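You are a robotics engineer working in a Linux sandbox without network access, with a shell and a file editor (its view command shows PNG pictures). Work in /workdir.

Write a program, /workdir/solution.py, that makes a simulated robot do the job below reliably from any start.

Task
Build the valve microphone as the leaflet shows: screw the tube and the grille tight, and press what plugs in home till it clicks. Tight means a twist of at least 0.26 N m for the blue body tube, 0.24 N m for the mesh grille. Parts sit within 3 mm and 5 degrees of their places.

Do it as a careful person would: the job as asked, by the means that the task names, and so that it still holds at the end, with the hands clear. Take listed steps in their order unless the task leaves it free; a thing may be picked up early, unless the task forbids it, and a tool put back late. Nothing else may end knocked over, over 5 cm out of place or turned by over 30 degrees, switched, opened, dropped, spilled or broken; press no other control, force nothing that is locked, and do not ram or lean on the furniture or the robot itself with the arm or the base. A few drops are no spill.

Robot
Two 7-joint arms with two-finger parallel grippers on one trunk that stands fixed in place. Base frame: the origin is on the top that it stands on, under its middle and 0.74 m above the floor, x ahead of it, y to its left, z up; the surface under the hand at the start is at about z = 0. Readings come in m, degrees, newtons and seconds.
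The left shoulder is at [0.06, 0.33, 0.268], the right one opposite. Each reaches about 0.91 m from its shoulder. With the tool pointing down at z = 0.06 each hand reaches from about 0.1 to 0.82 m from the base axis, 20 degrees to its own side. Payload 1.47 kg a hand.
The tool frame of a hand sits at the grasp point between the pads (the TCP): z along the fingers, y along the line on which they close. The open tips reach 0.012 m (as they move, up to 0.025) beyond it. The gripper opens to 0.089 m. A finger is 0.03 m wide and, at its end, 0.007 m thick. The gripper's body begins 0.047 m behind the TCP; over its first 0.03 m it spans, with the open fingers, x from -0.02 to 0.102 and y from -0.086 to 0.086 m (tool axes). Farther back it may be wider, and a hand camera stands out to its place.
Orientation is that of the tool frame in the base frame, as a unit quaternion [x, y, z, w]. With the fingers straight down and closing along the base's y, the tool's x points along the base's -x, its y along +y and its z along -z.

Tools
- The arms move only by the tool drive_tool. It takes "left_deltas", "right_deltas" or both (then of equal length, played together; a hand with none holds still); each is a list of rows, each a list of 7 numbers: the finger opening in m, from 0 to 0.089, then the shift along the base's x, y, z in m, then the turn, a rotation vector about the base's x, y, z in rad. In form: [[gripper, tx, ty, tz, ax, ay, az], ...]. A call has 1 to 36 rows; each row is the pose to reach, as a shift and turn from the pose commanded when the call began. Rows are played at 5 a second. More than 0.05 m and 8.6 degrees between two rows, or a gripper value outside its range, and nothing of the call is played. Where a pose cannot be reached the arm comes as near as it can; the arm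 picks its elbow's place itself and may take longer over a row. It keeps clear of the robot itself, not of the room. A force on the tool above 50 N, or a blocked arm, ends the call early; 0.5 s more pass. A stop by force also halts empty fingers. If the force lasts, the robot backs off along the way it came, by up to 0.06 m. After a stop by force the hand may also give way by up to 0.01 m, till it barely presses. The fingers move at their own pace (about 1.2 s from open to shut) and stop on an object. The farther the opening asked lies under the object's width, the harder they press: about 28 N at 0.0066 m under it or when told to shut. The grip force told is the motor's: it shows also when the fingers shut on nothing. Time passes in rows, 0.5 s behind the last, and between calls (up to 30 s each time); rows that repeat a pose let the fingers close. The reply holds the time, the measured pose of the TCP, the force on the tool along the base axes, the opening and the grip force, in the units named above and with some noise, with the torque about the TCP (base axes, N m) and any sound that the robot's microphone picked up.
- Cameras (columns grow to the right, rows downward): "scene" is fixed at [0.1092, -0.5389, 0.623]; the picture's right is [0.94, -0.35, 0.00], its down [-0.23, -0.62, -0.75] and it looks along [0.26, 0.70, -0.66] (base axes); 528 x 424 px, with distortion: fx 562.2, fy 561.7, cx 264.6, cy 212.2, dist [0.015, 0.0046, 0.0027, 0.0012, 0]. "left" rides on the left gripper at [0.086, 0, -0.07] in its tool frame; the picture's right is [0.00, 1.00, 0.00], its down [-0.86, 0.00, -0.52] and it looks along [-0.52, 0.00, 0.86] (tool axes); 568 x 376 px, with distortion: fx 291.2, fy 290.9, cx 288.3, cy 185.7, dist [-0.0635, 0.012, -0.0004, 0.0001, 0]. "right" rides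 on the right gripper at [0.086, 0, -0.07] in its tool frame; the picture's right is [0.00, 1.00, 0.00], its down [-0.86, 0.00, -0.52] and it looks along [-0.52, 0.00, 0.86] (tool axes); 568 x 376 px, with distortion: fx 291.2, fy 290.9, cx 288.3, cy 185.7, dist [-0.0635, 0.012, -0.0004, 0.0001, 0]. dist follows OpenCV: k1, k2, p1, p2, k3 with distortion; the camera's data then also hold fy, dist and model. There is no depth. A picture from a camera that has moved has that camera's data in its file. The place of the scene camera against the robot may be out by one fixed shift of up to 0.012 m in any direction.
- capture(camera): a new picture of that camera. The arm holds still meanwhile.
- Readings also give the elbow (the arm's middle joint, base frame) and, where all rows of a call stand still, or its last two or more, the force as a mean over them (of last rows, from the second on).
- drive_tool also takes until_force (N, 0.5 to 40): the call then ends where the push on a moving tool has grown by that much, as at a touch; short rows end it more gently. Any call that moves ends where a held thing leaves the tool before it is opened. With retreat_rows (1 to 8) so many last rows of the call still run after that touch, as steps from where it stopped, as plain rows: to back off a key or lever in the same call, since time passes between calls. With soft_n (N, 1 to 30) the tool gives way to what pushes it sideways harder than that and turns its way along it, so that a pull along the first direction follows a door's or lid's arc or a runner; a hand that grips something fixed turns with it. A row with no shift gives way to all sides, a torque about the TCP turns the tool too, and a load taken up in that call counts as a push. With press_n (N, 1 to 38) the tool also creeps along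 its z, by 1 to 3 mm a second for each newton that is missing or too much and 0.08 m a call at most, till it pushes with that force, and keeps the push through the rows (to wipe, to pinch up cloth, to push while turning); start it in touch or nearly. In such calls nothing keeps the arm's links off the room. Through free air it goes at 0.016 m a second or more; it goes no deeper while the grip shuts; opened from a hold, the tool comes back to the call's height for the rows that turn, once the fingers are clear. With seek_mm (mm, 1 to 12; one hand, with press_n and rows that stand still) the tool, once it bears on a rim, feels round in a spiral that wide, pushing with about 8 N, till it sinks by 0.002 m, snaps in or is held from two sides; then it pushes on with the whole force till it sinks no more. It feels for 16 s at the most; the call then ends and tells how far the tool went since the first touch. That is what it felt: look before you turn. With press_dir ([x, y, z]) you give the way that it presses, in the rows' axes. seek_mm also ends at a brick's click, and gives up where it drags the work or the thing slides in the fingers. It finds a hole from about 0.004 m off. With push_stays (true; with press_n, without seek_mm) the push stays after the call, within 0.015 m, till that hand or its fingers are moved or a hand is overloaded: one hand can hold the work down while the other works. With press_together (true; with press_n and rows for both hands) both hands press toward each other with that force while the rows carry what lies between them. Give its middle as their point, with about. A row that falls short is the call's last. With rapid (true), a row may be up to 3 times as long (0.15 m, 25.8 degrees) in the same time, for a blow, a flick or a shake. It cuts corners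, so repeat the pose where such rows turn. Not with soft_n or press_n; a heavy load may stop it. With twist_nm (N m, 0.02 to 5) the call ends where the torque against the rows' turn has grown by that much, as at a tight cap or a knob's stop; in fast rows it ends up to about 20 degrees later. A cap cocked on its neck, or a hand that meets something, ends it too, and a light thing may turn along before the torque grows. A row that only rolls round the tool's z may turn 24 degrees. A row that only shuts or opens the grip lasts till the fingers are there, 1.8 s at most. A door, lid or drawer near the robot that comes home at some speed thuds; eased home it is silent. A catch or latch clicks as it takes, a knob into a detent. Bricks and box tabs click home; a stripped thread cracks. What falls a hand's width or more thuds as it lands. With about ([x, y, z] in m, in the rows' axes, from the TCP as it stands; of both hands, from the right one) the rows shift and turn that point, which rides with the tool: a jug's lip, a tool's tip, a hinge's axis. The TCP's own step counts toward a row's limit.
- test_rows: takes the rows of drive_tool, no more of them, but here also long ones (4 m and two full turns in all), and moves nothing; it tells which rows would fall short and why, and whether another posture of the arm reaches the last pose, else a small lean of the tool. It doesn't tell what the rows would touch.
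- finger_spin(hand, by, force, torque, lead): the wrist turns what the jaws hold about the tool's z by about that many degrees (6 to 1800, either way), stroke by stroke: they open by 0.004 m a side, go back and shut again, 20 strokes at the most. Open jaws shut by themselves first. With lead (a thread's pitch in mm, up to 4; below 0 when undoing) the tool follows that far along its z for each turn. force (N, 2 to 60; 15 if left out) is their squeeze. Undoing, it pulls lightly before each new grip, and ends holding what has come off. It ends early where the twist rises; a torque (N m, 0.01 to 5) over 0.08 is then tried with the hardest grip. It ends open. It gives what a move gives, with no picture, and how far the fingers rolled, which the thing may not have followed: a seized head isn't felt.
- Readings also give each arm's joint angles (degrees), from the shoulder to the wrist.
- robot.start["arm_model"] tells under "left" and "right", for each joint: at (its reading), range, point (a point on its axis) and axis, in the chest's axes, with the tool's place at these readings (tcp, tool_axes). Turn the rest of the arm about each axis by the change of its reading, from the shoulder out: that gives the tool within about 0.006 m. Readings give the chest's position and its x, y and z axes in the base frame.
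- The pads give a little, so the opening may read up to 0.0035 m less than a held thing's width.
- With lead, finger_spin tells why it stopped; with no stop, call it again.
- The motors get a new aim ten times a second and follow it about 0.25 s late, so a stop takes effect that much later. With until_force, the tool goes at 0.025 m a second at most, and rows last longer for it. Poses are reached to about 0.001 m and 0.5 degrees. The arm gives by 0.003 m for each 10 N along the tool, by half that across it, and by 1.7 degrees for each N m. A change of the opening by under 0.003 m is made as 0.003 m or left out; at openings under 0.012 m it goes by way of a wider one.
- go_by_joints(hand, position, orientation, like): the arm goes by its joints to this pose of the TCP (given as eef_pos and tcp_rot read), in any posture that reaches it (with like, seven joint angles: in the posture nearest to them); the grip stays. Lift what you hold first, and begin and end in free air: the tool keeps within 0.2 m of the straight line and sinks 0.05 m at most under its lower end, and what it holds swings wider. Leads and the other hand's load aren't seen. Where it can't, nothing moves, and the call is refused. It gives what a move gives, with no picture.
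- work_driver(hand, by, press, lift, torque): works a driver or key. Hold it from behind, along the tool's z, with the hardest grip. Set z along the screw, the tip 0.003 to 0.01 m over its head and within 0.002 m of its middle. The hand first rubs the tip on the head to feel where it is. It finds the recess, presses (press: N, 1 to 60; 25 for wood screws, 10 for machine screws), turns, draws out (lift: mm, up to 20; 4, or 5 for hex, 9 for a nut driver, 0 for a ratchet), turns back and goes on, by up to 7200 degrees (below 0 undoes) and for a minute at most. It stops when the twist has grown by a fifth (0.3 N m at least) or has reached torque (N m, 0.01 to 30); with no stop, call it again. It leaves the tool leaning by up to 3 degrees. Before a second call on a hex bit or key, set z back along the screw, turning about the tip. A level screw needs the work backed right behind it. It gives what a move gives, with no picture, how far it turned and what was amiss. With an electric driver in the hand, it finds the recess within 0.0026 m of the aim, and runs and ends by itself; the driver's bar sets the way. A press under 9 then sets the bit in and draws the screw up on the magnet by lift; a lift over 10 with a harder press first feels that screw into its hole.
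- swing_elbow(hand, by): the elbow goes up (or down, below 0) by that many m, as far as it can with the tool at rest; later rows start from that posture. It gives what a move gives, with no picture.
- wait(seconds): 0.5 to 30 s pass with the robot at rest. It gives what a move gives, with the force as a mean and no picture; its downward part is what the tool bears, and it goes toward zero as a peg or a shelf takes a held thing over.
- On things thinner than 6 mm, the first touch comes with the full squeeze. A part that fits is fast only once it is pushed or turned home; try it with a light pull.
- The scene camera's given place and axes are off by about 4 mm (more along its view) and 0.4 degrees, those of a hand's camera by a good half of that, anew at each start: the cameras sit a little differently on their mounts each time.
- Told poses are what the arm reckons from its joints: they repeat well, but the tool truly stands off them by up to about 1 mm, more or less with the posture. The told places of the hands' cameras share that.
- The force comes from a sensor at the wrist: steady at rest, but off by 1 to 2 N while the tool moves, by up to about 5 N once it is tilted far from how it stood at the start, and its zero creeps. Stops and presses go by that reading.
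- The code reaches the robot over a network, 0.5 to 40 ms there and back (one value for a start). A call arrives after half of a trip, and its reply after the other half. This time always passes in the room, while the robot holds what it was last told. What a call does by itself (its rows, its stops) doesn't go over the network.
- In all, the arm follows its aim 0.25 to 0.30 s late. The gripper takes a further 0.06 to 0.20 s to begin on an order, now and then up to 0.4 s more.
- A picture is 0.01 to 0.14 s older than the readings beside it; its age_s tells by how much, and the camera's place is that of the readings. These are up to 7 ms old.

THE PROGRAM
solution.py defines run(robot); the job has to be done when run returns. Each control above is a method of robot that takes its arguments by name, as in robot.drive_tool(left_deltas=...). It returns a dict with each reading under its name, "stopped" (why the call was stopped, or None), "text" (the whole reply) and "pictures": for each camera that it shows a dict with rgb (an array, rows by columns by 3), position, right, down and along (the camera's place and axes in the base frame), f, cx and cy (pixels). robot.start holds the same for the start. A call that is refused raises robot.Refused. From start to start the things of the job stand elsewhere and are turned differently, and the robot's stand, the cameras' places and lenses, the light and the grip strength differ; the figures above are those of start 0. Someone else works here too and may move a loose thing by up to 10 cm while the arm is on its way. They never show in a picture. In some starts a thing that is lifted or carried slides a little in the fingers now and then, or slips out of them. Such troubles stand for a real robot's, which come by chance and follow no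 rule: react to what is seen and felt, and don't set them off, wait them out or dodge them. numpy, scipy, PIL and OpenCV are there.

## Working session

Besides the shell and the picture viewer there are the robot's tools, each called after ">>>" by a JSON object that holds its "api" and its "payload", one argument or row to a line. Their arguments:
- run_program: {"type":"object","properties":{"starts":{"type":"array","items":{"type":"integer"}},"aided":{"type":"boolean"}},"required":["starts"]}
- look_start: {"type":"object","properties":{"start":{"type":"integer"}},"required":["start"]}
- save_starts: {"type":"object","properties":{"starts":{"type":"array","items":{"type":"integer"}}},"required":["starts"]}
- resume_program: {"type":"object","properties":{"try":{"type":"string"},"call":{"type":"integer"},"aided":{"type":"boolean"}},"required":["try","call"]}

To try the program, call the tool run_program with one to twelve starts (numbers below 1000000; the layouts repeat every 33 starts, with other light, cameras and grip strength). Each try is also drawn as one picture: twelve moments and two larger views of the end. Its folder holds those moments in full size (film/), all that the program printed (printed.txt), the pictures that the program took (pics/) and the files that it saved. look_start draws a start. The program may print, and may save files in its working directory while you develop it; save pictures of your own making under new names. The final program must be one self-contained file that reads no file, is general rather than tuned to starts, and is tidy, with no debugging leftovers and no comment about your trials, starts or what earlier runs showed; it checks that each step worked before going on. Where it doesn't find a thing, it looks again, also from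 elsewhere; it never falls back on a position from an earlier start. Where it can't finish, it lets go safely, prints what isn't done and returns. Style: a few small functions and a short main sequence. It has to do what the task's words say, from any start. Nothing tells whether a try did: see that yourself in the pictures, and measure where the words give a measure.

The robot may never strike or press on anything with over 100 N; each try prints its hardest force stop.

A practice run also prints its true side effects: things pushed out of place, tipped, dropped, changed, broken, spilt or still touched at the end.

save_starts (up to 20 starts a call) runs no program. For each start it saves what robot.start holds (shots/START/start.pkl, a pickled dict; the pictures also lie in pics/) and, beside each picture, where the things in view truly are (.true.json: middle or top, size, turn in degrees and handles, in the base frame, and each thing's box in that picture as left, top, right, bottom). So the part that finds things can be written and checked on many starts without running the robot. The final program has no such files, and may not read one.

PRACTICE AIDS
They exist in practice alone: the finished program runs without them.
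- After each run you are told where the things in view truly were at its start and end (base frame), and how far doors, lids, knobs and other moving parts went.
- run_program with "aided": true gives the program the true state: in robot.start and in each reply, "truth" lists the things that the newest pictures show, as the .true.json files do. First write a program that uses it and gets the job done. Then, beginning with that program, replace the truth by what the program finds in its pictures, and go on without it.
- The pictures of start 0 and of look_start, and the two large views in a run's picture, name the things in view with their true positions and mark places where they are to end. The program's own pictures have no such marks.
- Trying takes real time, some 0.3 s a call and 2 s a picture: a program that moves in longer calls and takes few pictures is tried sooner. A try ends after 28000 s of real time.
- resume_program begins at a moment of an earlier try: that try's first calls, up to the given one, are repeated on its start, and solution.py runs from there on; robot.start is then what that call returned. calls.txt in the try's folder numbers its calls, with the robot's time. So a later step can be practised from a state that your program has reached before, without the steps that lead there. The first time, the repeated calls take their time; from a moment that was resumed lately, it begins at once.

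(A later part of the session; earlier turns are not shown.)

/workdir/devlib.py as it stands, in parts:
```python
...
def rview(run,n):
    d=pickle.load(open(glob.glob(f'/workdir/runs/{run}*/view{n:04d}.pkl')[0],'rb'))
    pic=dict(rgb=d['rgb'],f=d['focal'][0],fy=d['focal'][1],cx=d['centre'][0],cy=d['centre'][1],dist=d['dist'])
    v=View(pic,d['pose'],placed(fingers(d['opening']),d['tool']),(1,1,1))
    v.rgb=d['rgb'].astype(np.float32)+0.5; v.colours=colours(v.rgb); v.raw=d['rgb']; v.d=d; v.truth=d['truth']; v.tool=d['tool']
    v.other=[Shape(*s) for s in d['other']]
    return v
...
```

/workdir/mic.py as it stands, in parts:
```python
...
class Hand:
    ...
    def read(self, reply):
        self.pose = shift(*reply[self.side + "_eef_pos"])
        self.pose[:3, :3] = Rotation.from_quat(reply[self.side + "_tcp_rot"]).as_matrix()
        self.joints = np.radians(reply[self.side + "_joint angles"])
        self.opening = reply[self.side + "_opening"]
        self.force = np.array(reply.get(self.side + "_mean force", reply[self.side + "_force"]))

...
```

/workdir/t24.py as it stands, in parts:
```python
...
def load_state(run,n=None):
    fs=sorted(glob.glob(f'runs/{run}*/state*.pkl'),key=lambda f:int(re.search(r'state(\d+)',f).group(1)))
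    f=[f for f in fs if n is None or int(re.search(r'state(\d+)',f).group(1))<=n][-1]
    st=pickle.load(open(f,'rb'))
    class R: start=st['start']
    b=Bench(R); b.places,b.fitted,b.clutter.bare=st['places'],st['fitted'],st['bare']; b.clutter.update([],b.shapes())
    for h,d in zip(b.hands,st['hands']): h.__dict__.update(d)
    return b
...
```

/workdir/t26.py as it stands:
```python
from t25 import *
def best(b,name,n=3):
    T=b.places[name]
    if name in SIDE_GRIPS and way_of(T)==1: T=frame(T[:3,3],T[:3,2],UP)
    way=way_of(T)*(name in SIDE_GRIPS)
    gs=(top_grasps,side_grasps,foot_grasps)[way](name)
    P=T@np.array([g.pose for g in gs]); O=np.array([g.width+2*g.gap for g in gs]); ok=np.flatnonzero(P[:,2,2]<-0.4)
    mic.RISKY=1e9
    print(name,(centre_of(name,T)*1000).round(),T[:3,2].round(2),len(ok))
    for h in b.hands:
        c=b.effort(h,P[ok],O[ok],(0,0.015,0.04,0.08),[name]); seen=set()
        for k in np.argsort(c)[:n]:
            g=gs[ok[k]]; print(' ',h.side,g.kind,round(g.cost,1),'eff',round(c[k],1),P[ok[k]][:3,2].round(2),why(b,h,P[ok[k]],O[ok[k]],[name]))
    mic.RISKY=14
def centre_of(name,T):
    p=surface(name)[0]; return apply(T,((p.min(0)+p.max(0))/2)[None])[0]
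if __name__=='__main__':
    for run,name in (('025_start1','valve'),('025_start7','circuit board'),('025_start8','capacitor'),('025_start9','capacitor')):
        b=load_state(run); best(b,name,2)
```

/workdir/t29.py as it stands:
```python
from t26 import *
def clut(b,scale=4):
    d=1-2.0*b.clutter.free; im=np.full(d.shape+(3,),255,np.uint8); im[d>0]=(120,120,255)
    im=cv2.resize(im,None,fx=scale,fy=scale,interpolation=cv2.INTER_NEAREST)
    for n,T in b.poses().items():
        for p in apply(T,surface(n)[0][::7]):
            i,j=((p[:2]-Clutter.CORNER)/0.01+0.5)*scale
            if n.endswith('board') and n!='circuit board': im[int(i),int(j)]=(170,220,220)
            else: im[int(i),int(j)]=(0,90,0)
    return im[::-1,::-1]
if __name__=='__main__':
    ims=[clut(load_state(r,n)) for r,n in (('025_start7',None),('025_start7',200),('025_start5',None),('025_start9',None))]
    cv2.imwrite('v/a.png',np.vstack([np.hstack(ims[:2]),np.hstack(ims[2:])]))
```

>>> {"api": "run_program", "payload": {
  "starts": [11,12,13,14,15,16,18,19,20,21,22],
  "aided": true
}}

```text
start 11: the program ran to its end; ended at 66 s after 48 calls; force stops 0; side effects: none; picture: runs/031_start11/film.png
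truly, at the start (base frame, m): microphone base middle [0.285, -0.13, 0.042], turned -166.0 degrees; rubber ring middle [0.362, 0.192, 0.012], turned 79.0 degrees; brass ring middle [0.294, -0.277, 0.012], turned 24.0 degrees; copper transformer middle [0.225, 0.063, 0.016], turned 6.0 degrees; red capacitor middle [0.329, 0.02, 0.014], turned -21.0 degrees; glass valve middle [0.219, 0.223, 0.008], turned -42.0 degrees; circuit board middle [0.389, 0.058, 0.013], turned 175.0 degrees; blue body tube middle [0.41, -0.333, 0.035], turned -99.0 degrees; gold capsule middle [0.25, -0.41, 0.03], turned -90.0 degrees; mesh grille middle [0.301, -0.565, 0.027], turned 117.0 degrees; metal post middle [0.37, -0.397, 0.072], turned -90.0 degrees; pop screen middle [0.37, -0.48, 0.062], turned -90.0 degrees; microphone leaflet middle [0.61, -0.078, 0.133], turned -84.0 degrees; purple parts board middle [0.31, -0.405, 0.017], turned -90.0 degrees; beige parts board middle [0.31, 0.085, 0.011], turned -90.0 degrees; cassette case middle [0.663, -0.504, 0.026], turned -93.0 degrees
truly, at the end (base frame, m): microphone base middle [0.285, -0.13, 0.042], turned -166.0 degrees; rubber ring middle [0.362, 0.192, 0.012], turned 79.0 degrees; brass ring middle [0.294, -0.277, 0.012], turned 24.0 degrees; copper transformer middle [0.225, 0.063, 0.016], turned 6.0 degrees; red capacitor middle [0.329, 0.02, 0.014], turned -21.0 degrees; glass valve middle [0.219, 0.223, 0.008], turned -42.0 degrees; circuit board middle [0.389, 0.058, 0.013], turned 175.0 degrees; blue body tube middle [0.41, -0.333, 0.035], turned -99.0 degrees; gold capsule middle [0.25, -0.41, 0.03], turned -90.0 degrees; mesh grille middle [0.301, -0.565, 0.027], turned 117.0 degrees; metal post middle [0.37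, -0.397, 0.072], turned -90.0 degrees; pop screen middle [0.37, -0.48, 0.062], turned -90.0 degrees; beige parts board middle [0.31, 0.085, 0.011], turned -90.0 degrees; microphone leaflet middle [0.61, -0.078, 0.133], turned -84.0 degrees; teal t-shirt middle [0.614, 0.333, 0.048], its own corners (two of the hem, then the upper outer ends) [[0.52, 0.324, 0.008], [0.624, 0.352, 0.006], [0.533, 0.204, 0.016], [0.545, 0.392, 0.005]], the middle of its top edge [0.724, 0.3, 0.009], 12% lying open

start 12: the program ran to its end; ended at 71 s after 49 calls; force stops 0; side effects: none; picture: runs/031_start12/film.png
truly, at the start (base frame, m): microphone base middle [0.273, 0.142, 0.042], turned -1.0 degrees; rubber ring middle [0.376, 0.396, 0.013], turned -25.0 degrees; brass ring middle [0.25, -0.03, 0.013], turned -90.0 degrees; copper transformer middle [0.409, 0.463, 0.016], turned 173.0 degrees; red capacitor middle [0.435, 0.5, 0.005], turned 69.0 degrees; glass valve middle [0.253, 0.486, 0.017], turned -6.0 degrees; circuit board middle [0.424, 0.244, 0.004], turned -75.0 degrees; blue body tube middle [0.418, 0.159, 0.026], turned 108.0 degrees; gold capsule middle [0.324, -0.247, 0.011], turned 174.0 degrees; mesh grille middle [0.283, -0.114, 0.036], turned -64.0 degrees; metal post middle [0.37, -0.097, 0.072], turned -90.0 degrees; pop screen middle [0.37, -0.18, 0.062], turned -90.0 degrees; microphone leaflet middle [0.623, 0.105, 0.133], turned -89.0 degrees; beige parts board middle [0.31, 0.385, 0.011], turned -90.0 degrees; purple parts board middle [0.31, -0.105, 0.017], turned -90.0 degrees; teal t-shirt middle [0.614, 0.633, 0.048], its own corners (two of the hem, then the upper outer ends) [[0.52, 0.624, 0.008], [0.624,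 0.652, 0.006], [0.533, 0.504, 0.016], [0.545, 0.692, 0.005]], the middle of its top edge [0.724, 0.6, 0.009], 12% lying open
truly, at the end (base frame, m): microphone base middle [0.273, 0.142, 0.042], turned -1.0 degrees; rubber ring middle [0.376, 0.396, 0.013], turned -25.0 degrees; brass ring middle [0.25, -0.03, 0.013], turned -90.0 degrees; copper transformer middle [0.409, 0.463, 0.016], turned 173.0 degrees; red capacitor middle [0.435, 0.5, 0.005], turned 69.0 degrees; glass valve middle [0.253, 0.486, 0.017], turned -6.0 degrees; circuit board middle [0.424, 0.244, 0.004], turned -75.0 degrees; blue body tube middle [0.418, 0.159, 0.026], turned 108.0 degrees; gold capsule middle [0.324, -0.247, 0.011], turned 174.0 degrees; mesh grille middle [0.283, -0.114, 0.036], turned -64.0 degrees; metal post middle [0.37, -0.097, 0.072], turned -90.0 degrees; pop screen middle [0.37, -0.18, 0.062], turned -90.0 degrees; microphone leaflet middle [0.623, 0.105, 0.133], turned -89.0 degrees; purple parts board middle [0.31, -0.105, 0.017], turned -90.0 degrees; beige parts board middle [0.31, 0.385, 0.011], turned -90.0 degrees

start 13: the program ran to its end; ended at 79 s after 53 calls; force stops 0; side effects: none; picture: runs/031_start13/film.png
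truly, at the start (base frame, m): microphone base middle [0.206, -0.04, 0.042], turned -5.0 degrees; rubber ring middle [0.409, 0.3, 0.009], turned 91.0 degrees; brass ring middle [0.25, -0.176, 0.012], turned -69.0 degrees; copper transformer middle [0.285, 0.177, 0.016], turned 92.0 degrees; red capacitor middle [0.293, 0.109, 0.014], turned 47.0 degrees; glass valve middle [0.25, 0.245, 0.037], turned -90.0 degrees; circuit board middle [0.333, 0.146, 0.013], turned 8.0 degrees; blue body tube middle [0.324, -0.105, 0.026], turned -17.0 degrees; gold capsule middle [0.3, -0.479, 0.006], turned 75.0 degrees; mesh grille middle [0.314, -0.388, 0.036], turned 77.0 degrees; metal post middle [0.374, -0.298, 0.072], turned -91.0 degrees; pop screen middle [0.373, -0.381, 0.062], turned -91.0 degrees; purple parts board middle [0.314, -0.305, 0.017], turned -91.0 degrees; beige parts board middle [0.31, 0.185, 0.011], turned -90.0 degrees; microphone leaflet middle [0.595, -0.024, 0.133], turned -96.0 degrees; cassette case middle [0.663, -0.404, 0.026], turned -93.0 degrees
truly, at the end (base frame, m): microphone base middle [0.206, -0.04, 0.042], turned -5.0 degrees; rubber ring middle [0.409, 0.3, 0.009], turned 91.0 degrees; brass ring middle [0.25, -0.176, 0.012], turned -69.0 degrees; copper transformer middle [0.285, 0.177, 0.016], turned 92.0 degrees; red capacitor middle [0.293, 0.109, 0.014], turned 47.0 degrees; glass valve middle [0.25, 0.245, 0.037], turned -90.0 degrees; circuit board middle [0.333, 0.146, 0.013], turned 8.0 degrees; blue body tube middle [0.324, -0.105, 0.026], turned -17.0 degrees; gold capsule middle [0.3, -0.479, 0.006], turned 75.0 degrees; mesh grille middle [0.314, -0.388, 0.036], turned 77.0 degrees; metal post middle [0.374,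 -0.298, 0.072], turned -91.0 degrees; beige parts board middle [0.31, 0.185, 0.011], turned -90.0 degrees; microphone leaflet middle [0.595, -0.024, 0.133], turned -96.0 degrees

start 14: the program ran to its end; ended at 73 s after 51 calls; force stops 0; side effects: none; picture: runs/031_start14/film.png
truly, at the start (base frame, m): microphone base middle [0.25, -0.037, 0.042], turned -24.0 degrees; rubber ring middle [0.414, 0.07, 0.009], turned -178.0 degrees; brass ring middle [0.25, -0.23, 0.013], turned -90.0 degrees; copper transformer middle [0.256, 0.152, 0.016], turned 143.0 degrees; red capacitor middle [0.295, 0.261, 0.015], turned -176.0 degrees; glass valve middle [0.257, 0.272, 0.017], turned 16.0 degrees; circuit board middle [0.396, 0.131, 0.013], turned -24.0 degrees; blue body tube middle [0.395, -0.241, 0.035], turned -90.0 degrees; gold capsule middle [0.301, -0.328, 0.015], turned -87.0 degrees; mesh grille middle [0.298, -0.497, 0.033], turned -112.0 degrees; metal post middle [0.37, -0.297, 0.072], turned -90.0 degrees; pop screen middle [0.37, -0.38, 0.062], turned -90.0 degrees; purple parts board middle [0.31, -0.305, 0.017], turned -90.0 degrees; microphone leaflet middle [0.616, -0.111, 0.133], turned -90.0 degrees; cassette case middle [0.663, -0.404, 0.026], turned -93.0 degrees; beige parts board middle [0.31, 0.185, 0.011], turned -90.0 degrees
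truly, at the end (base frame, m): microphone base middle [0.25, -0.037, 0.042], turned -24.0 degrees; rubber ring middle [0.414, 0.07, 0.009], turned -178.0 degrees; brass ring middle [0.25, -0.23, 0.013], turned -90.0 degrees; copper transformer middle [0.256, 0.152, 0.016], turned 143.0 degrees; red capacitor middle [0.295, 0.261, 0.015], turned -176.0 degrees; glass valve middle [0.257, 0.272, 0.017], turned 16.0 degrees; circuit board middle [0.396, 0.131, 0.013], turned -24.0 degrees; blue body tube middle [0.395, -0.241, 0.035], turned -90.0 degrees; gold capsule middle [0.301, -0.328, 0.015], turned -87.0 degrees; mesh grille middle [0.298, -0.497, 0.033], turned -112.0 degrees; metal post middle [0.37, -0.297, 0.072], turned -90.0 degrees; pop screen middle [0.37, -0.38, 0.062], turned -90.0 degrees; beige parts board middle [0.31, 0.185, 0.011], turned -90.0 degrees; microphone leaflet middle [0.616, -0.111, 0.133], turned -90.0 degrees

start 15: the program ran to its end; ended at 73 s after 52 calls; force stops 0; side effects: none; picture: runs/031_start15/film.png
truly, at the start (base frame, m): microphone base middle [0.239, -0.035, 0.042], turned 68.0 degrees; rubber ring middle [0.396, 0.229, 0.013], turned -179.0 degrees; brass ring middle [0.256, -0.21, 0.013], turned -74.0 degrees; copper transformer middle [0.327, 0.157, 0.016], turned 158.0 degrees; red capacitor middle [0.372, 0.066, 0.005], turned -120.0 degrees; circuit board middle [0.418, 0.14, 0.011], turned -128.0 degrees; blue body tube middle [0.366, -0.207, 0.035], turned -6.0 degrees; gold capsule middle [0.247, -0.419, 0.015], turned -102.0 degrees; mesh grille middle [0.317, -0.321, 0.036], turned 85.0 degrees; metal post middle [0.37, -0.297, 0.072], turned -90.0 degrees; pop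 screen middle [0.37, -0.38, 0.062], turned -90.0 degrees; beige parts board middle [0.31, 0.185, 0.011], turned -90.0 degrees; microphone leaflet middle [0.62, -0.026, 0.133], turned -89.0 degrees; purple parts board middle [0.31, -0.305, 0.017], turned -90.0 degrees; teal t-shirt middle [0.614, 0.432, 0.048], its own corners (two of the hem, then the upper outer ends) [[0.52, 0.424, 0.008], [0.625, 0.451, 0.006], [0.533, 0.303, 0.016], [0.545, 0.492, 0.005]], the middle of its top edge [0.724, 0.4, 0.009], 12% lying open
truly, at the end (base frame, m): microphone base middle [0.239, -0.035, 0.042], turned 68.0 degrees; rubber ring middle [0.396, 0.229, 0.013], turned -179.0 degrees; brass ring middle [0.256, -0.21, 0.013], turned -74.0 degrees; copper transformer middle [0.327, 0.157, 0.016], turned 158.0 degrees; red capacitor middle [0.372, 0.066, 0.005], turned -120.0 degrees; glass valve middle [0.248, 0.335, 0.008], turned 45.0 degrees; circuit board middle [0.418, 0.14, 0.011], turned -128.0 degrees; blue body tube middle [0.366, -0.207, 0.035], turned -6.0 degrees; gold capsule middle [0.247, -0.419, 0.015], turned -102.0 degrees; mesh grille middle [0.317, -0.321, 0.036], turned 85.0 degrees; metal post middle [0.37, -0.297, 0.072], turned -90.0 degrees; pop screen middle [0.37, -0.38, 0.062], turned -90.0 degrees; beige parts board middle [0.31, 0.185, 0.011], turned -90.0 degrees; microphone leaflet middle [0.62, -0.026, 0.133], turned -89.0 degrees

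start 16: the program ran to its end; ended at 77 s after 54 calls; force stops 0; side effects: none; picture: runs/031_start16/film.png
truly, at the start (base frame, m): microphone base middle [0.365, -0.037, 0.042], turned -17.0 degrees; rubber ring middle [0.417, 0.246, 0.013], turned 129.0 degrees; brass ring middle [0.282, -0.192, 0.013], turned -163.0 degrees; copper transformer middle [0.301, 0.171, 0.016], turned -29.0 degrees; red capacitor middle [0.3, 0.205, 0.014], turned -34.0 degrees; glass valve middle [0.263, 0.274, 0.017], turned -128.0 degrees; circuit board middle [0.428, 0.137, 0.01], turned 66.0 degrees; blue body tube middle [0.379, -0.189, 0.035], turned -136.0 degrees; gold capsule middle [0.268, -0.474, 0.006], turned 102.0 degrees; mesh grille middle [0.317, -0.386, 0.036], turned -98.0 degrees; metal post middle [0.37, -0.297, 0.072], turned -90.0 degrees; pop screen middle [0.37, -0.38, 0.062], turned -90.0 degrees; beige parts board middle [0.317, 0.19, 0.011], turned -88.0 degrees; purple parts board middle [0.31, -0.305, 0.017], turned -90.0 degrees; microphone leaflet middle [0.613, -0.05, 0.133], turned -91.0 degrees; teal t-shirt middle [0.614, 0.432, 0.048], its own corners (two of the hem, then the upper outer ends) [[0.52, 0.424, 0.008], [0.625, 0.451, 0.006], [0.533, 0.303, 0.016], [0.545, 0.492, 0.005]], the middle of its top edge [0.724, 0.4, 0.009], 12% lying open
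truly, at the end (base frame, m): microphone base middle [0.365, -0.037, 0.042], turned -17.0 degrees; rubber ring middle [0.417, 0.246, 0.013], turned 129.0 degrees; brass ring middle [0.282, -0.192, 0.013], turned -163.0 degrees; copper transformer middle [0.301, 0.171, 0.016], turned -29.0 degrees; red capacitor middle [0.3, 0.205, 0.014], turned -34.0 degrees; glass valve middle [0.263, 0.274, 0.017], turned -128.0 degrees; circuit board middle [0.428, 0.137, 0.01], turned 66.0 degrees; blue body tube middle [0.379, -0.189, 0.035], turned -136.0 degrees; gold capsule middle [0.268, -0.474, 0.006], turned 102.0 degrees; mesh grille middle [0.317, -0.386, 0.036], turned -98.0 degrees; metal post middle [0.37, -0.297, 0.072], turned -90.0 degrees; pop screen middle [0.37, -0.38, 0.062], turned -90.0 degrees; beige parts board middle [0.317, 0.19, 0.011], turned -88.0 degrees; microphone leaflet middle [0.613, -0.05, 0.133], turned -91.0 degrees

start 18: the program ran to its end; ended at 67 s after 50 calls; force stops 0; side effects: none; picture: runs/031_start18/film.png
truly, at the start (base frame, m): microphone base middle [0.359, -0.158, 0.042], turned -23.0 degrees; rubber ring middle [0.408, -0.008, 0.01], turned 81.0 degrees; brass ring middle [0.325, -0.333, 0.013], turned 30.0 degrees; copper transformer middle [0.331, 0.048, 0.016], turned 90.0 degrees; red capacitor middle [0.186, 0.031, 0.005], turned 136.0 degrees; glass valve middle [0.263, 0.209, 0.008], turned 161.0 degrees; circuit board middle [0.23, 0.028, 0.016], turned -33.0 degrees; blue body tube middle [0.431, -0.309, 0.031], turned -47.0 degrees; gold capsule middle [0.25, -0.41, 0.03], turned -90.0 degrees; mesh grille middle [0.331, -0.46, 0.035], turned 10.0 degrees; metal post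 middle [0.37, -0.397, 0.072], turned -90.0 degrees; pop screen middle [0.37, -0.48, 0.062], turned -90.0 degrees; microphone leaflet middle [0.613, -0.128, 0.133], turned -90.0 degrees; beige parts board middle [0.31, 0.085, 0.011], turned -90.0 degrees; purple parts board middle [0.31, -0.405, 0.017], turned -90.0 degrees; cassette case middle [0.663, -0.504, 0.026], turned -93.0 degrees
truly, at the end (base frame, m): microphone base middle [0.359, -0.158, 0.042], turned -23.0 degrees; rubber ring middle [0.408, -0.008, 0.01], turned 81.0 degrees; brass ring middle [0.325, -0.333, 0.013], turned 30.0 degrees; copper transformer middle [0.331, 0.048, 0.016], turned 90.0 degrees; red capacitor middle [0.186, 0.031, 0.005], turned 136.0 degrees; glass valve middle [0.263, 0.209, 0.008], turned 161.0 degrees; circuit board middle [0.23, 0.028, 0.016], turned -33.0 degrees; blue body tube middle [0.431, -0.309, 0.031], turned -47.0 degrees; gold capsule middle [0.25, -0.41, 0.03], turned -90.0 degrees; mesh grille middle [0.331, -0.46, 0.035], turned 10.0 degrees; metal post middle [0.37, -0.397, 0.072], turned -90.0 degrees; pop screen middle [0.37, -0.48, 0.062], turned -90.0 degrees; beige parts board middle [0.31, 0.085, 0.011], turned -90.0 degrees; microphone leaflet middle [0.613, -0.128, 0.133], turned -90.0 degrees; teal t-shirt middle [0.614, 0.333, 0.048], its own corners (two of the hem, then the upper outer ends) [[0.52, 0.324, 0.008], [0.624, 0.352, 0.006], [0.533, 0.204, 0.016], [0.545, 0.392, 0.005]], the middle of its top edge [0.724, 0.3, 0.009], 12% lying open

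start 19: the program ran to its end; ended at 69 s after 49 calls; force stops 0; side effects: none; picture: runs/031_start19/film.png
truly, at the start (base frame, m): microphone base middle [0.245, 0.218, 0.042], turned -95.0 degrees; rubber ring middle [0.384, 0.459, 0.013], turned 24.0 degrees; brass ring middle [0.233, 0.08, 0.01], turned -154.0 degrees; copper transformer middle [0.29, 0.541, 0.012], turned 99.0 degrees; glass valve middle [0.245, 0.592, 0.008], turned 156.0 degrees; circuit board middle [0.369, 0.515, 0.013], turned 81.0 degrees; blue body tube middle [0.333, 0.065, 0.035], turned 64.0 degrees; gold capsule middle [0.32, -0.164, 0.015], turned -161.0 degrees; mesh grille middle [0.284, -0.078, 0.036], turned -91.0 degrees; metal post middle [0.37, -0.047, 0.072], turned -90.0 degrees; pop screen middle [0.37, -0.13, 0.062], turned -90.0 degrees; beige parts board middle [0.327, 0.43, 0.011], turned -86.0 degrees; purple parts board middle [0.31, -0.055, 0.017], turned -90.0 degrees; microphone leaflet middle [0.594, 0.212, 0.133], turned -79.0 degrees; teal t-shirt middle [0.614, 0.682, 0.048], its own corners (two of the hem, then the upper outer ends) [[0.52, 0.674, 0.008], [0.625, 0.701, 0.006], [0.534, 0.553, 0.016], [0.545, 0.742, 0.005]], the middle of its top edge [0.725, 0.65, 0.009], 12% lying open; yellow sock middle [0.353, 0.84, 0.021], its own corners (two of the hem, then the upper outer ends) [[0.286, 0.816, 0.005], [0.371, 0.805, 0.026], [0.366, 0.854, 0.006], [0.381, 0.899, 0.009]], the middle of its top edge [0.325, 0.872, 0.03], 32% lying open
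truly, at the end (base frame, m): microphone base middle [0.245, 0.218, 0.042], turned -95.0 degrees; rubber ring middle [0.384, 0.459, 0.013], turned 24.0 degrees; brass ring middle [0.233, 0.08, 0.01], turned -154.0 degrees; copper transformer middle [0.29, 0.541, 0.012], turned 99.0 degrees; red capacitor middle [0.198, 0.371, 0.006], turned -91.0 degrees; circuit board middle [0.369, 0.515, 0.013], turned 81.0 degrees; blue body tube middle [0.333, 0.065, 0.035], turned 64.0 degrees; gold capsule middle [0.32, -0.164, 0.015], turned -161.0 degrees; mesh grille middle [0.284, -0.078, 0.036], turned -91.0 degrees; metal post middle [0.37, -0.047, 0.072], turned -90.0 degrees; pop screen middle [0.37, -0.13, 0.062], turned -90.0 degrees; purple parts board middle [0.31, -0.055, 0.017], turned -90.0 degrees; microphone leaflet middle [0.594, 0.212, 0.133], turned -79.0 degrees; beige parts board middle [0.327, 0.43, 0.011], turned -86.0 degrees

start 20: the program ran to its end; ended at 70 s after 50 calls; force stops 0; side effects: none; picture: runs/031_start20/film.png
truly, at the start (base frame, m): microphone base middle [0.212, 0.221, 0.042], turned 175.0 degrees; rubber ring middle [0.305, 0.51, 0.013], turned 83.0 degrees; brass ring middle [0.362, 0.115, 0.004], turned 11.0 degrees; copper transformer middle [0.308, 0.422, 0.016], turned 83.0 degrees; red capacitor middle [0.316, 0.341, 0.014], turned 104.0 degrees; glass valve middle [0.215, 0.581, 0.008], turned -156.0 degrees; circuit board middle [0.376, 0.494, 0.009], turned 147.0 degrees; blue body tube middle [0.203, 0.064, 0.035], turned 15.0 degrees; gold capsule middle [0.282, -0.128, 0.015], turned 168.0 degrees; metal post middle [0.32, -0.047, 0.072], turned -90.0 degrees; pop screen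 middle [0.32, -0.13, 0.062], turned -90.0 degrees; microphone leaflet middle [0.556, 0.21, 0.133], turned -86.0 degrees; cassette case middle [0.613, -0.154, 0.026], turned -93.0 degrees; teal t-shirt middle [0.564, 0.682, 0.048], its own corners (two of the hem, then the upper outer ends) [[0.47, 0.674, 0.008], [0.575, 0.701, 0.006], [0.484, 0.553, 0.016], [0.495, 0.742, 0.005]], the middle of its top edge [0.675, 0.65, 0.009], 12% lying open; beige parts board middle [0.26, 0.435, 0.011], turned -90.0 degrees; purple parts board middle [0.26, -0.055, 0.017], turned -90.0 degrees
truly, at the end (base frame, m): microphone base middle [0.212, 0.221, 0.042], turned 175.0 degrees; rubber ring middle [0.305, 0.51, 0.013], turned 83.0 degrees; brass ring middle [0.362, 0.115, 0.004], turned 11.0 degrees; copper transformer middle [0.308, 0.422, 0.016], turned 83.0 degrees; red capacitor middle [0.316, 0.341, 0.014], turned 104.0 degrees; glass valve middle [0.215, 0.581, 0.008], turned -156.0 degrees; circuit board middle [0.376, 0.494, 0.009], turned 147.0 degrees; blue body tube middle [0.203, 0.064, 0.035], turned 15.0 degrees; gold capsule middle [0.282, -0.128, 0.015], turned 168.0 degrees; mesh grille middle [0.2, -0.135, 0.042], turned -90.0 degrees; metal post middle [0.32, -0.047, 0.072], turned -90.0 degrees; pop screen middle [0.32, -0.13, 0.062], turned -90.0 degrees; microphone leaflet middle [0.556, 0.21, 0.133], turned -86.0 degrees; purple parts board middle [0.26, -0.055, 0.017], turned -90.0 degrees; beige parts board middle [0.26, 0.435, 0.011], turned -90.0 degrees; cassette case middle [0.613, -0.154, 0.026], turned -93.0 degrees

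start 21: the program ran to its end; ended at 82 s after 56 calls; force stops 0; side effects: none; picture: runs/031_start21/film.png
truly, at the start (base frame, m): microphone base middle [0.275, -0.139, 0.042], turned -93.0 degrees; rubber ring middle [0.398, 0.029, 0.013], turned -156.0 degrees; brass ring middle [0.422, -0.169, 0.004], turned 61.0 degrees; copper transformer middle [0.365, 0.179, 0.016], turned -46.0 degrees; red capacitor middle [0.335, 0.025, 0.014], turned -33.0 degrees; glass valve middle [0.248, 0.208, 0.008], turned 110.0 degrees; circuit board middle [0.424, 0.113, 0.008], turned 174.0 degrees; blue body tube middle [0.343, -0.304, 0.035], turned 111.0 degrees; gold capsule middle [0.305, -0.569, 0.006], turned -119.0 degrees; mesh grille middle [0.301, -0.418, 0.036], turned 110.0 degrees; metal post middle [0.37, -0.397, 0.072], turned -90.0 degrees; pop screen middle [0.37, -0.48, 0.062], turned -90.0 degrees; microphone leaflet middle [0.594, -0.072, 0.133], turned -87.0 degrees; beige parts board middle [0.31, 0.085, 0.011], turned -90.0 degrees; purple parts board middle [0.31, -0.405, 0.017], turned -90.0 degrees; teal t-shirt middle [0.614, 0.332, 0.048], its own corners (two of the hem, then the upper outer ends) [[0.52, 0.324, 0.008], [0.625, 0.351, 0.006], [0.533, 0.203, 0.016], [0.545, 0.392, 0.005]], the middle of its top edge [0.724, 0.3, 0.009], 12% lying open
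truly, at the end (base frame, m): microphone base middle [0.275, -0.139, 0.042], turned -93.0 degrees; rubber ring middle [0.398, 0.029, 0.013], turned -156.0 degrees; brass ring middle [0.422, -0.169, 0.004], turned 61.0 degrees; copper transformer middle [0.365, 0.179, 0.016], turned -46.0 degrees; red capacitor middle [0.335, 0.025, 0.014], turned -33.0 degrees; glass valve middle [0.248, 0.208, 0.008], turned 110.0 degrees; circuit board middle [0.424, 0.113, 0.008], turned 174.0 degrees; blue body tube middle [0.343, -0.304, 0.035], turned 111.0 degrees; gold capsule middle [0.305, -0.569, 0.006], turned -119.0 degrees; mesh grille middle [0.301, -0.418, 0.036], turned 110.0 degrees; metal post middle [0.37, -0.397, 0.072], turned -90.0 degrees; pop screen middle [0.37, -0.48, 0.062], turned -90.0 degrees; beige parts board middle [0.31, 0.085, 0.011], turned -90.0 degrees; microphone leaflet middle [0.594, -0.072, 0.133], turned -87.0 degrees; teal t-shirt middle [0.614, 0.332, 0.048], its own corners (two of the hem, then the upper outer ends) [[0.52, 0.324, 0.008], [0.625, 0.351, 0.006], [0.533, 0.203, 0.016], [0.545, 0.392, 0.005]], the middle of its top edge [0.724, 0.3, 0.009], 12% lying open

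start 22: the program ran to its end; ended at 78 s after 55 calls; force stops 0; side effects: none; picture: runs/031_start22/film.png
truly, at the start (base frame, m): microphone base middle [0.256, -0.055, 0.042], turned -136.0 degrees; rubber ring middle [0.35, 0.248, 0.013], turned 56.0 degrees; brass ring middle [0.25, -0.23, 0.013], turned -90.0 degrees; copper transformer middle [0.321, 0.083, 0.016], turned 101.0 degrees; red capacitor middle [0.284, 0.151, 0.014], turned 91.0 degrees; glass valve middle [0.267, 0.327, 0.008], turned 62.0 degrees; circuit board middle [0.365, 0.195, 0.018], turned -2.0 degrees; blue body tube middle [0.501, -0.25, 0.025], turned 173.0 degrees; gold capsule middle [0.305, -0.368, 0.015], turned 158.0 degrees; mesh grille middle [0.29, -0.479, 0.027], turned -165.0 degrees; metal post middle [0.37, -0.297, 0.072], turned -90.0 degrees; pop screen middle [0.37, -0.38, 0.062], turned -90.0 degrees; microphone leaflet middle [0.626, -0.109, 0.133], turned -93.0 degrees; beige parts board middle [0.31, 0.185, 0.011], turned -90.0 degrees; purple parts board middle [0.31, -0.305, 0.017], turned -90.0 degrees; cassette case middle [0.663, -0.404, 0.026], turned -93.0 degrees
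truly, at the end (base frame, m): microphone base middle [0.256, -0.055, 0.042], turned -136.0 degrees; rubber ring middle [0.35, 0.248, 0.013], turned 56.0 degrees; brass ring middle [0.25, -0.23, 0.013], turned -90.0 degrees; copper transformer middle [0.321, 0.083, 0.016], turned 101.0 degrees; red capacitor middle [0.284, 0.151, 0.014], turned 91.0 degrees; glass valve middle [0.267, 0.327, 0.008], turned 62.0 degrees; circuit board middle [0.365, 0.195, 0.018], turned -2.0 degrees; blue body tube middle [0.501, -0.25, 0.025], turned 173.0 degrees; gold capsule middle [0.305, -0.368, 0.015], turned 158.0 degrees; mesh grille middle [0.29, -0.479, 0.027], turned -165.0 degrees; metal post middle [0.37, -0.297, 0.072], turned -90.0 degrees; pop screen middle [0.37, -0.38, 0.062], turned -90.0 degrees; beige parts board middle [0.31, 0.185, 0.011], turned -90.0 degrees; microphone leaflet middle [0.626, -0.109, 0.133], turned -93.0 degrees
```

```bash
cd /workdir && export OMP_NUM_THREADS=1 OPENBLAS_NUM_THREADS=1; cat > t36.py <<'E'
"""found vs truth in the logs of a run"""
import sys,re,glob,numpy as np
for f in sorted(glob.glob(f'runs/{sys.argv[1]}*/log.txt')):
    out=[]
    for l in open(f):
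        m=re.match(r'found (.*?) (-?[\d.]+) c=\[(.*?)\] tilt=([\d.]+)(?: TRUE \[(.*?)\] tilt=(\d+))?',l)
        if m:
            c=np.array(m[3].split(),float); t=np.array(m[5].split(),float) if m[5] else c*np.nan
            e=np.linalg.norm((c-t)[:2 if 'parts' in m[1] or 'board' in m[1] and 'circ' not in m[1] else 3])
            if not e<4 or float(m[2])<0.38: out.append(f'{m[1]} m={m[2]} err={e:.0f}')
    print(f.split('/')[1],'; '.join(out), 'MOVED' if 'MOVED' in open(f).read() else '')
E
python t36.py 031; python - <<'E'
from t29 import *
ims=[clut(load_state(f'031_start{s}'),3) for s in (11,12,13,15,18,19,20,21,22)]
ims=[cv2.copyMakeBorder(i,2,2,2,2,cv2.BORDER_CONSTANT) for i in ims]
cv2.imwrite('v/a.png',np.vstack([np.hstack(ims[k:k+3]) for k in (0,3,6)]))
E
```

```text
031_start11 grille m=0.50 err=7 MOVED
031_start12 purple board m=0.35 err=68; post m=0.62 err=377 
031_start13 pop screen m=0.35 err=78; post m=0.36 err=116 MOVED
031_start14 grille m=0.26 err=512 MOVED
031_start15  MOVED
031_start16  MOVED
031_start18 purple board m=0.21 err=22; pop screen m=0.37 err=48; post m=0.37 err=79; grille m=0.71 err=4 MOVED
031_start19  
031_start20  
031_start21 purple board m=0.25 err=28; post m=0.25 err=13 MOVED
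031_start22  MOVEDTraceback (most recent call last):
  File "<stdin>", line 2, in <module>
  File "/workdir/t29.py", line 7, in clut
    i,j=((p[:2]-Clutter.CORNER)/0.01+0.5)*scale
          ~~~~~^~~~~~~~~~~~~~~
ValueError: operands could not be broadcast together with shapes (2,) (3,) 
```

View /workdir/v/a.png

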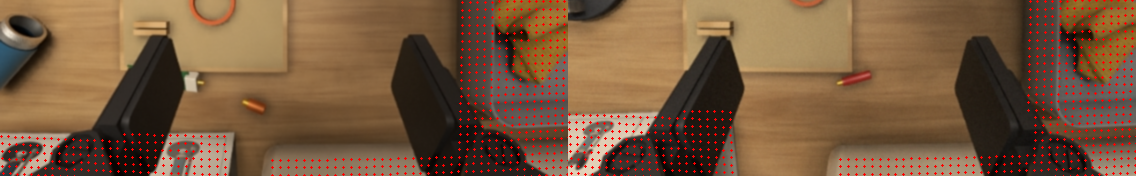

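```bash
cd /workdir && export OMP_NUM_THREADS=1 OPENBLAS_NUM_THREADS=1; sed -i 's/Clutter.CORNER)/Clutter.CORNER[:2])/' t29.py; grep -h MOVED runs/031*/log.txt | cut -c1-100 | head -12; grep -h "^found \(purple\|post\|pop\)" runs/031*/log.txt | cut -c1-60 | paste - - - ; python - <<'E'
from t29 import *
ims=[clut(load_state(f'031_start{s}'),3) for s in (11,12,13,15,18,19,20,21,22)]
ims=[cv2.copyMakeBorder(i,2,2,2,2,cv2.BORDER_CONSTANT) for i in ims]
cv2.imwrite('v/a.png',np.vstack([np.hstack(ims[k:k+3]) for k in (0,3,6)]))
rows=[]
for s in (12,14,18):
    ns=sorted(int(f[-8:-4]) for f in glob.glob(f'runs/031_start{s}/view*.pkl'))[:3]
    rows.append(np.hstack([rview(f'031_start{s}',n).raw[::-1,::-1,::-1] for n in ns]))
cv2.imwrite('v/b.png',np.vstack(rows))
E
```

```text
MOVED yellow sock [353. 491.  21.] -> [354. 642.  26.] by #34
MOVED yellow sock [354. 642.  26.] -> [353. 491.  21.] by #35
MOVED yellow sock [353. 491.  21.] -> [354. 642.  26.] by #35
MOVED yellow sock [354. 642.  26.] -> [353. 491.  21.] by #36
MOVED yellow sock [353. 491.  21.] -> [354. 642.  26.] by #36
MOVED yellow sock [354. 642.  26.] -> [353. 491.  21.] by #37
MOVED yellow sock [353. 491.  21.] -> [354. 642.  26.] by #37
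MOVED yellow sock [354. 642.  26.] -> [353. 491.  21.] by #38
MOVED yellow sock [353. 590.  21.] -> [354. 742.  26.] by #5
MOVED yellow sock [354. 742.  26.] -> [353. 590.  21.] by #5
MOVED yellow sock [353. 590.  21.] -> [354. 742.  26.] by #6
MOVED yellow sock [354. 742.  26.] -> [353. 590.  21.] by #6
found purple board 0.48 c=[ 309.8 -406.4   16.5] tilt=0.0 TR	found pop screen 0.81 c=[ 369.8 -481.1   61.6] tilt=0.1 TRUE	found post 0.57 c=[ 369.6 -398.2   71.6] tilt=0.2 TRUE [ 370
found purple board 0.35 c=[ 377.5 -106.9   16.5] tilt=0.0 TR	found pop screen 0.43 c=[ 371.2 -180.8   61.6] tilt=0.9 TRUE	found post 0.62 c=[ 439.5 -461.4    4.4] tilt=89.9 TRUE [370
found purple board 0.42 c=[ 313.8 -303.9   16.5] tilt=0.0 TR	found pop screen 0.35 c=[ 312.5 -385.6   13.1] tilt=81.2 TRU	found post 0.36 c=[ 381.7 -397.4   13.5] tilt=95.5 TRUE [ 37
found purple board 0.49 c=[ 312.2 -305.2   16.2] tilt=0.0 TR	found pop screen 0.82 c=[ 371.9 -380.7   61. ] tilt=0.4 TRUE	found post 0.84 c=[ 371.9 -297.3   70.8] tilt=0.5 TRUE [ 370
found purple board 0.46 c=[ 310.  -304.7   16.4] tilt=0.0 TR	found pop screen 0.91 c=[ 370.3 -379.7   61.6] tilt=0.2 TRUE	found post 0.90 c=[ 369.9 -296.5   71.3] tilt=0.2 TRUE [ 370
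found purple board 0.44 c=[ 309.2 -304.6   16.5] tilt=0.0 TR	found pop screen 0.79 c=[ 369.6 -379.6   61.8] tilt=0.3 TRUE	found post 0.76 c=[ 369.4 -296.9   71.6] tilt=0.2 TRUE [ 370
found purple board 0.21 c=[ 293.2 -390.2   16.5] tilt=0.0 TR	found pop screen 0.37 c=[ 371.3 -481.    13.9] tilt=91.6 TRU	found post 0.37 c=[ 377.5 -449.4   12.9] tilt=90.8 TRUE [ 37
found purple board 0.42 c=[308.5 -54.9  16.6] tilt=0.0 TRUE 	found pop screen 0.58 c=[ 368.9 -129.2   61.6] tilt=0.1 TRUE	found post 0.76 c=[368.7 -47.1  72. ] tilt=0.4 TRUE [370. -4
found purple board 0.53 c=[259.7 -56.1  16.7] tilt=0.0 TRUE 	found pop screen 1.08 c=[ 320.  -130.8   61.7] tilt=0.3 TRUE	found post 0.64 c=[320.1 -47.9  71.7] tilt=0.3 TRUE [320. -4
found purple board 0.25 c=[ 291.  -425.1   16.4] tilt=0.0 TR	found pop screen 0.41 c=[ 371.  -479.3   61.2] tilt=2.5 TRUE	found post 0.25 c=[ 370.8 -398.    59.3] tilt=4.4 TRUE [ 370
found purple board 0.53 c=[ 309.2 -306.3   16.6] tilt=0.0 TR	found pop screen 0.96 c=[ 369.4 -381.5   62.1] tilt=0.3 TRUE	found post 0.75 c=[ 369.3 -297.9   71.7] tilt=0.3 TRUE [ 370
```

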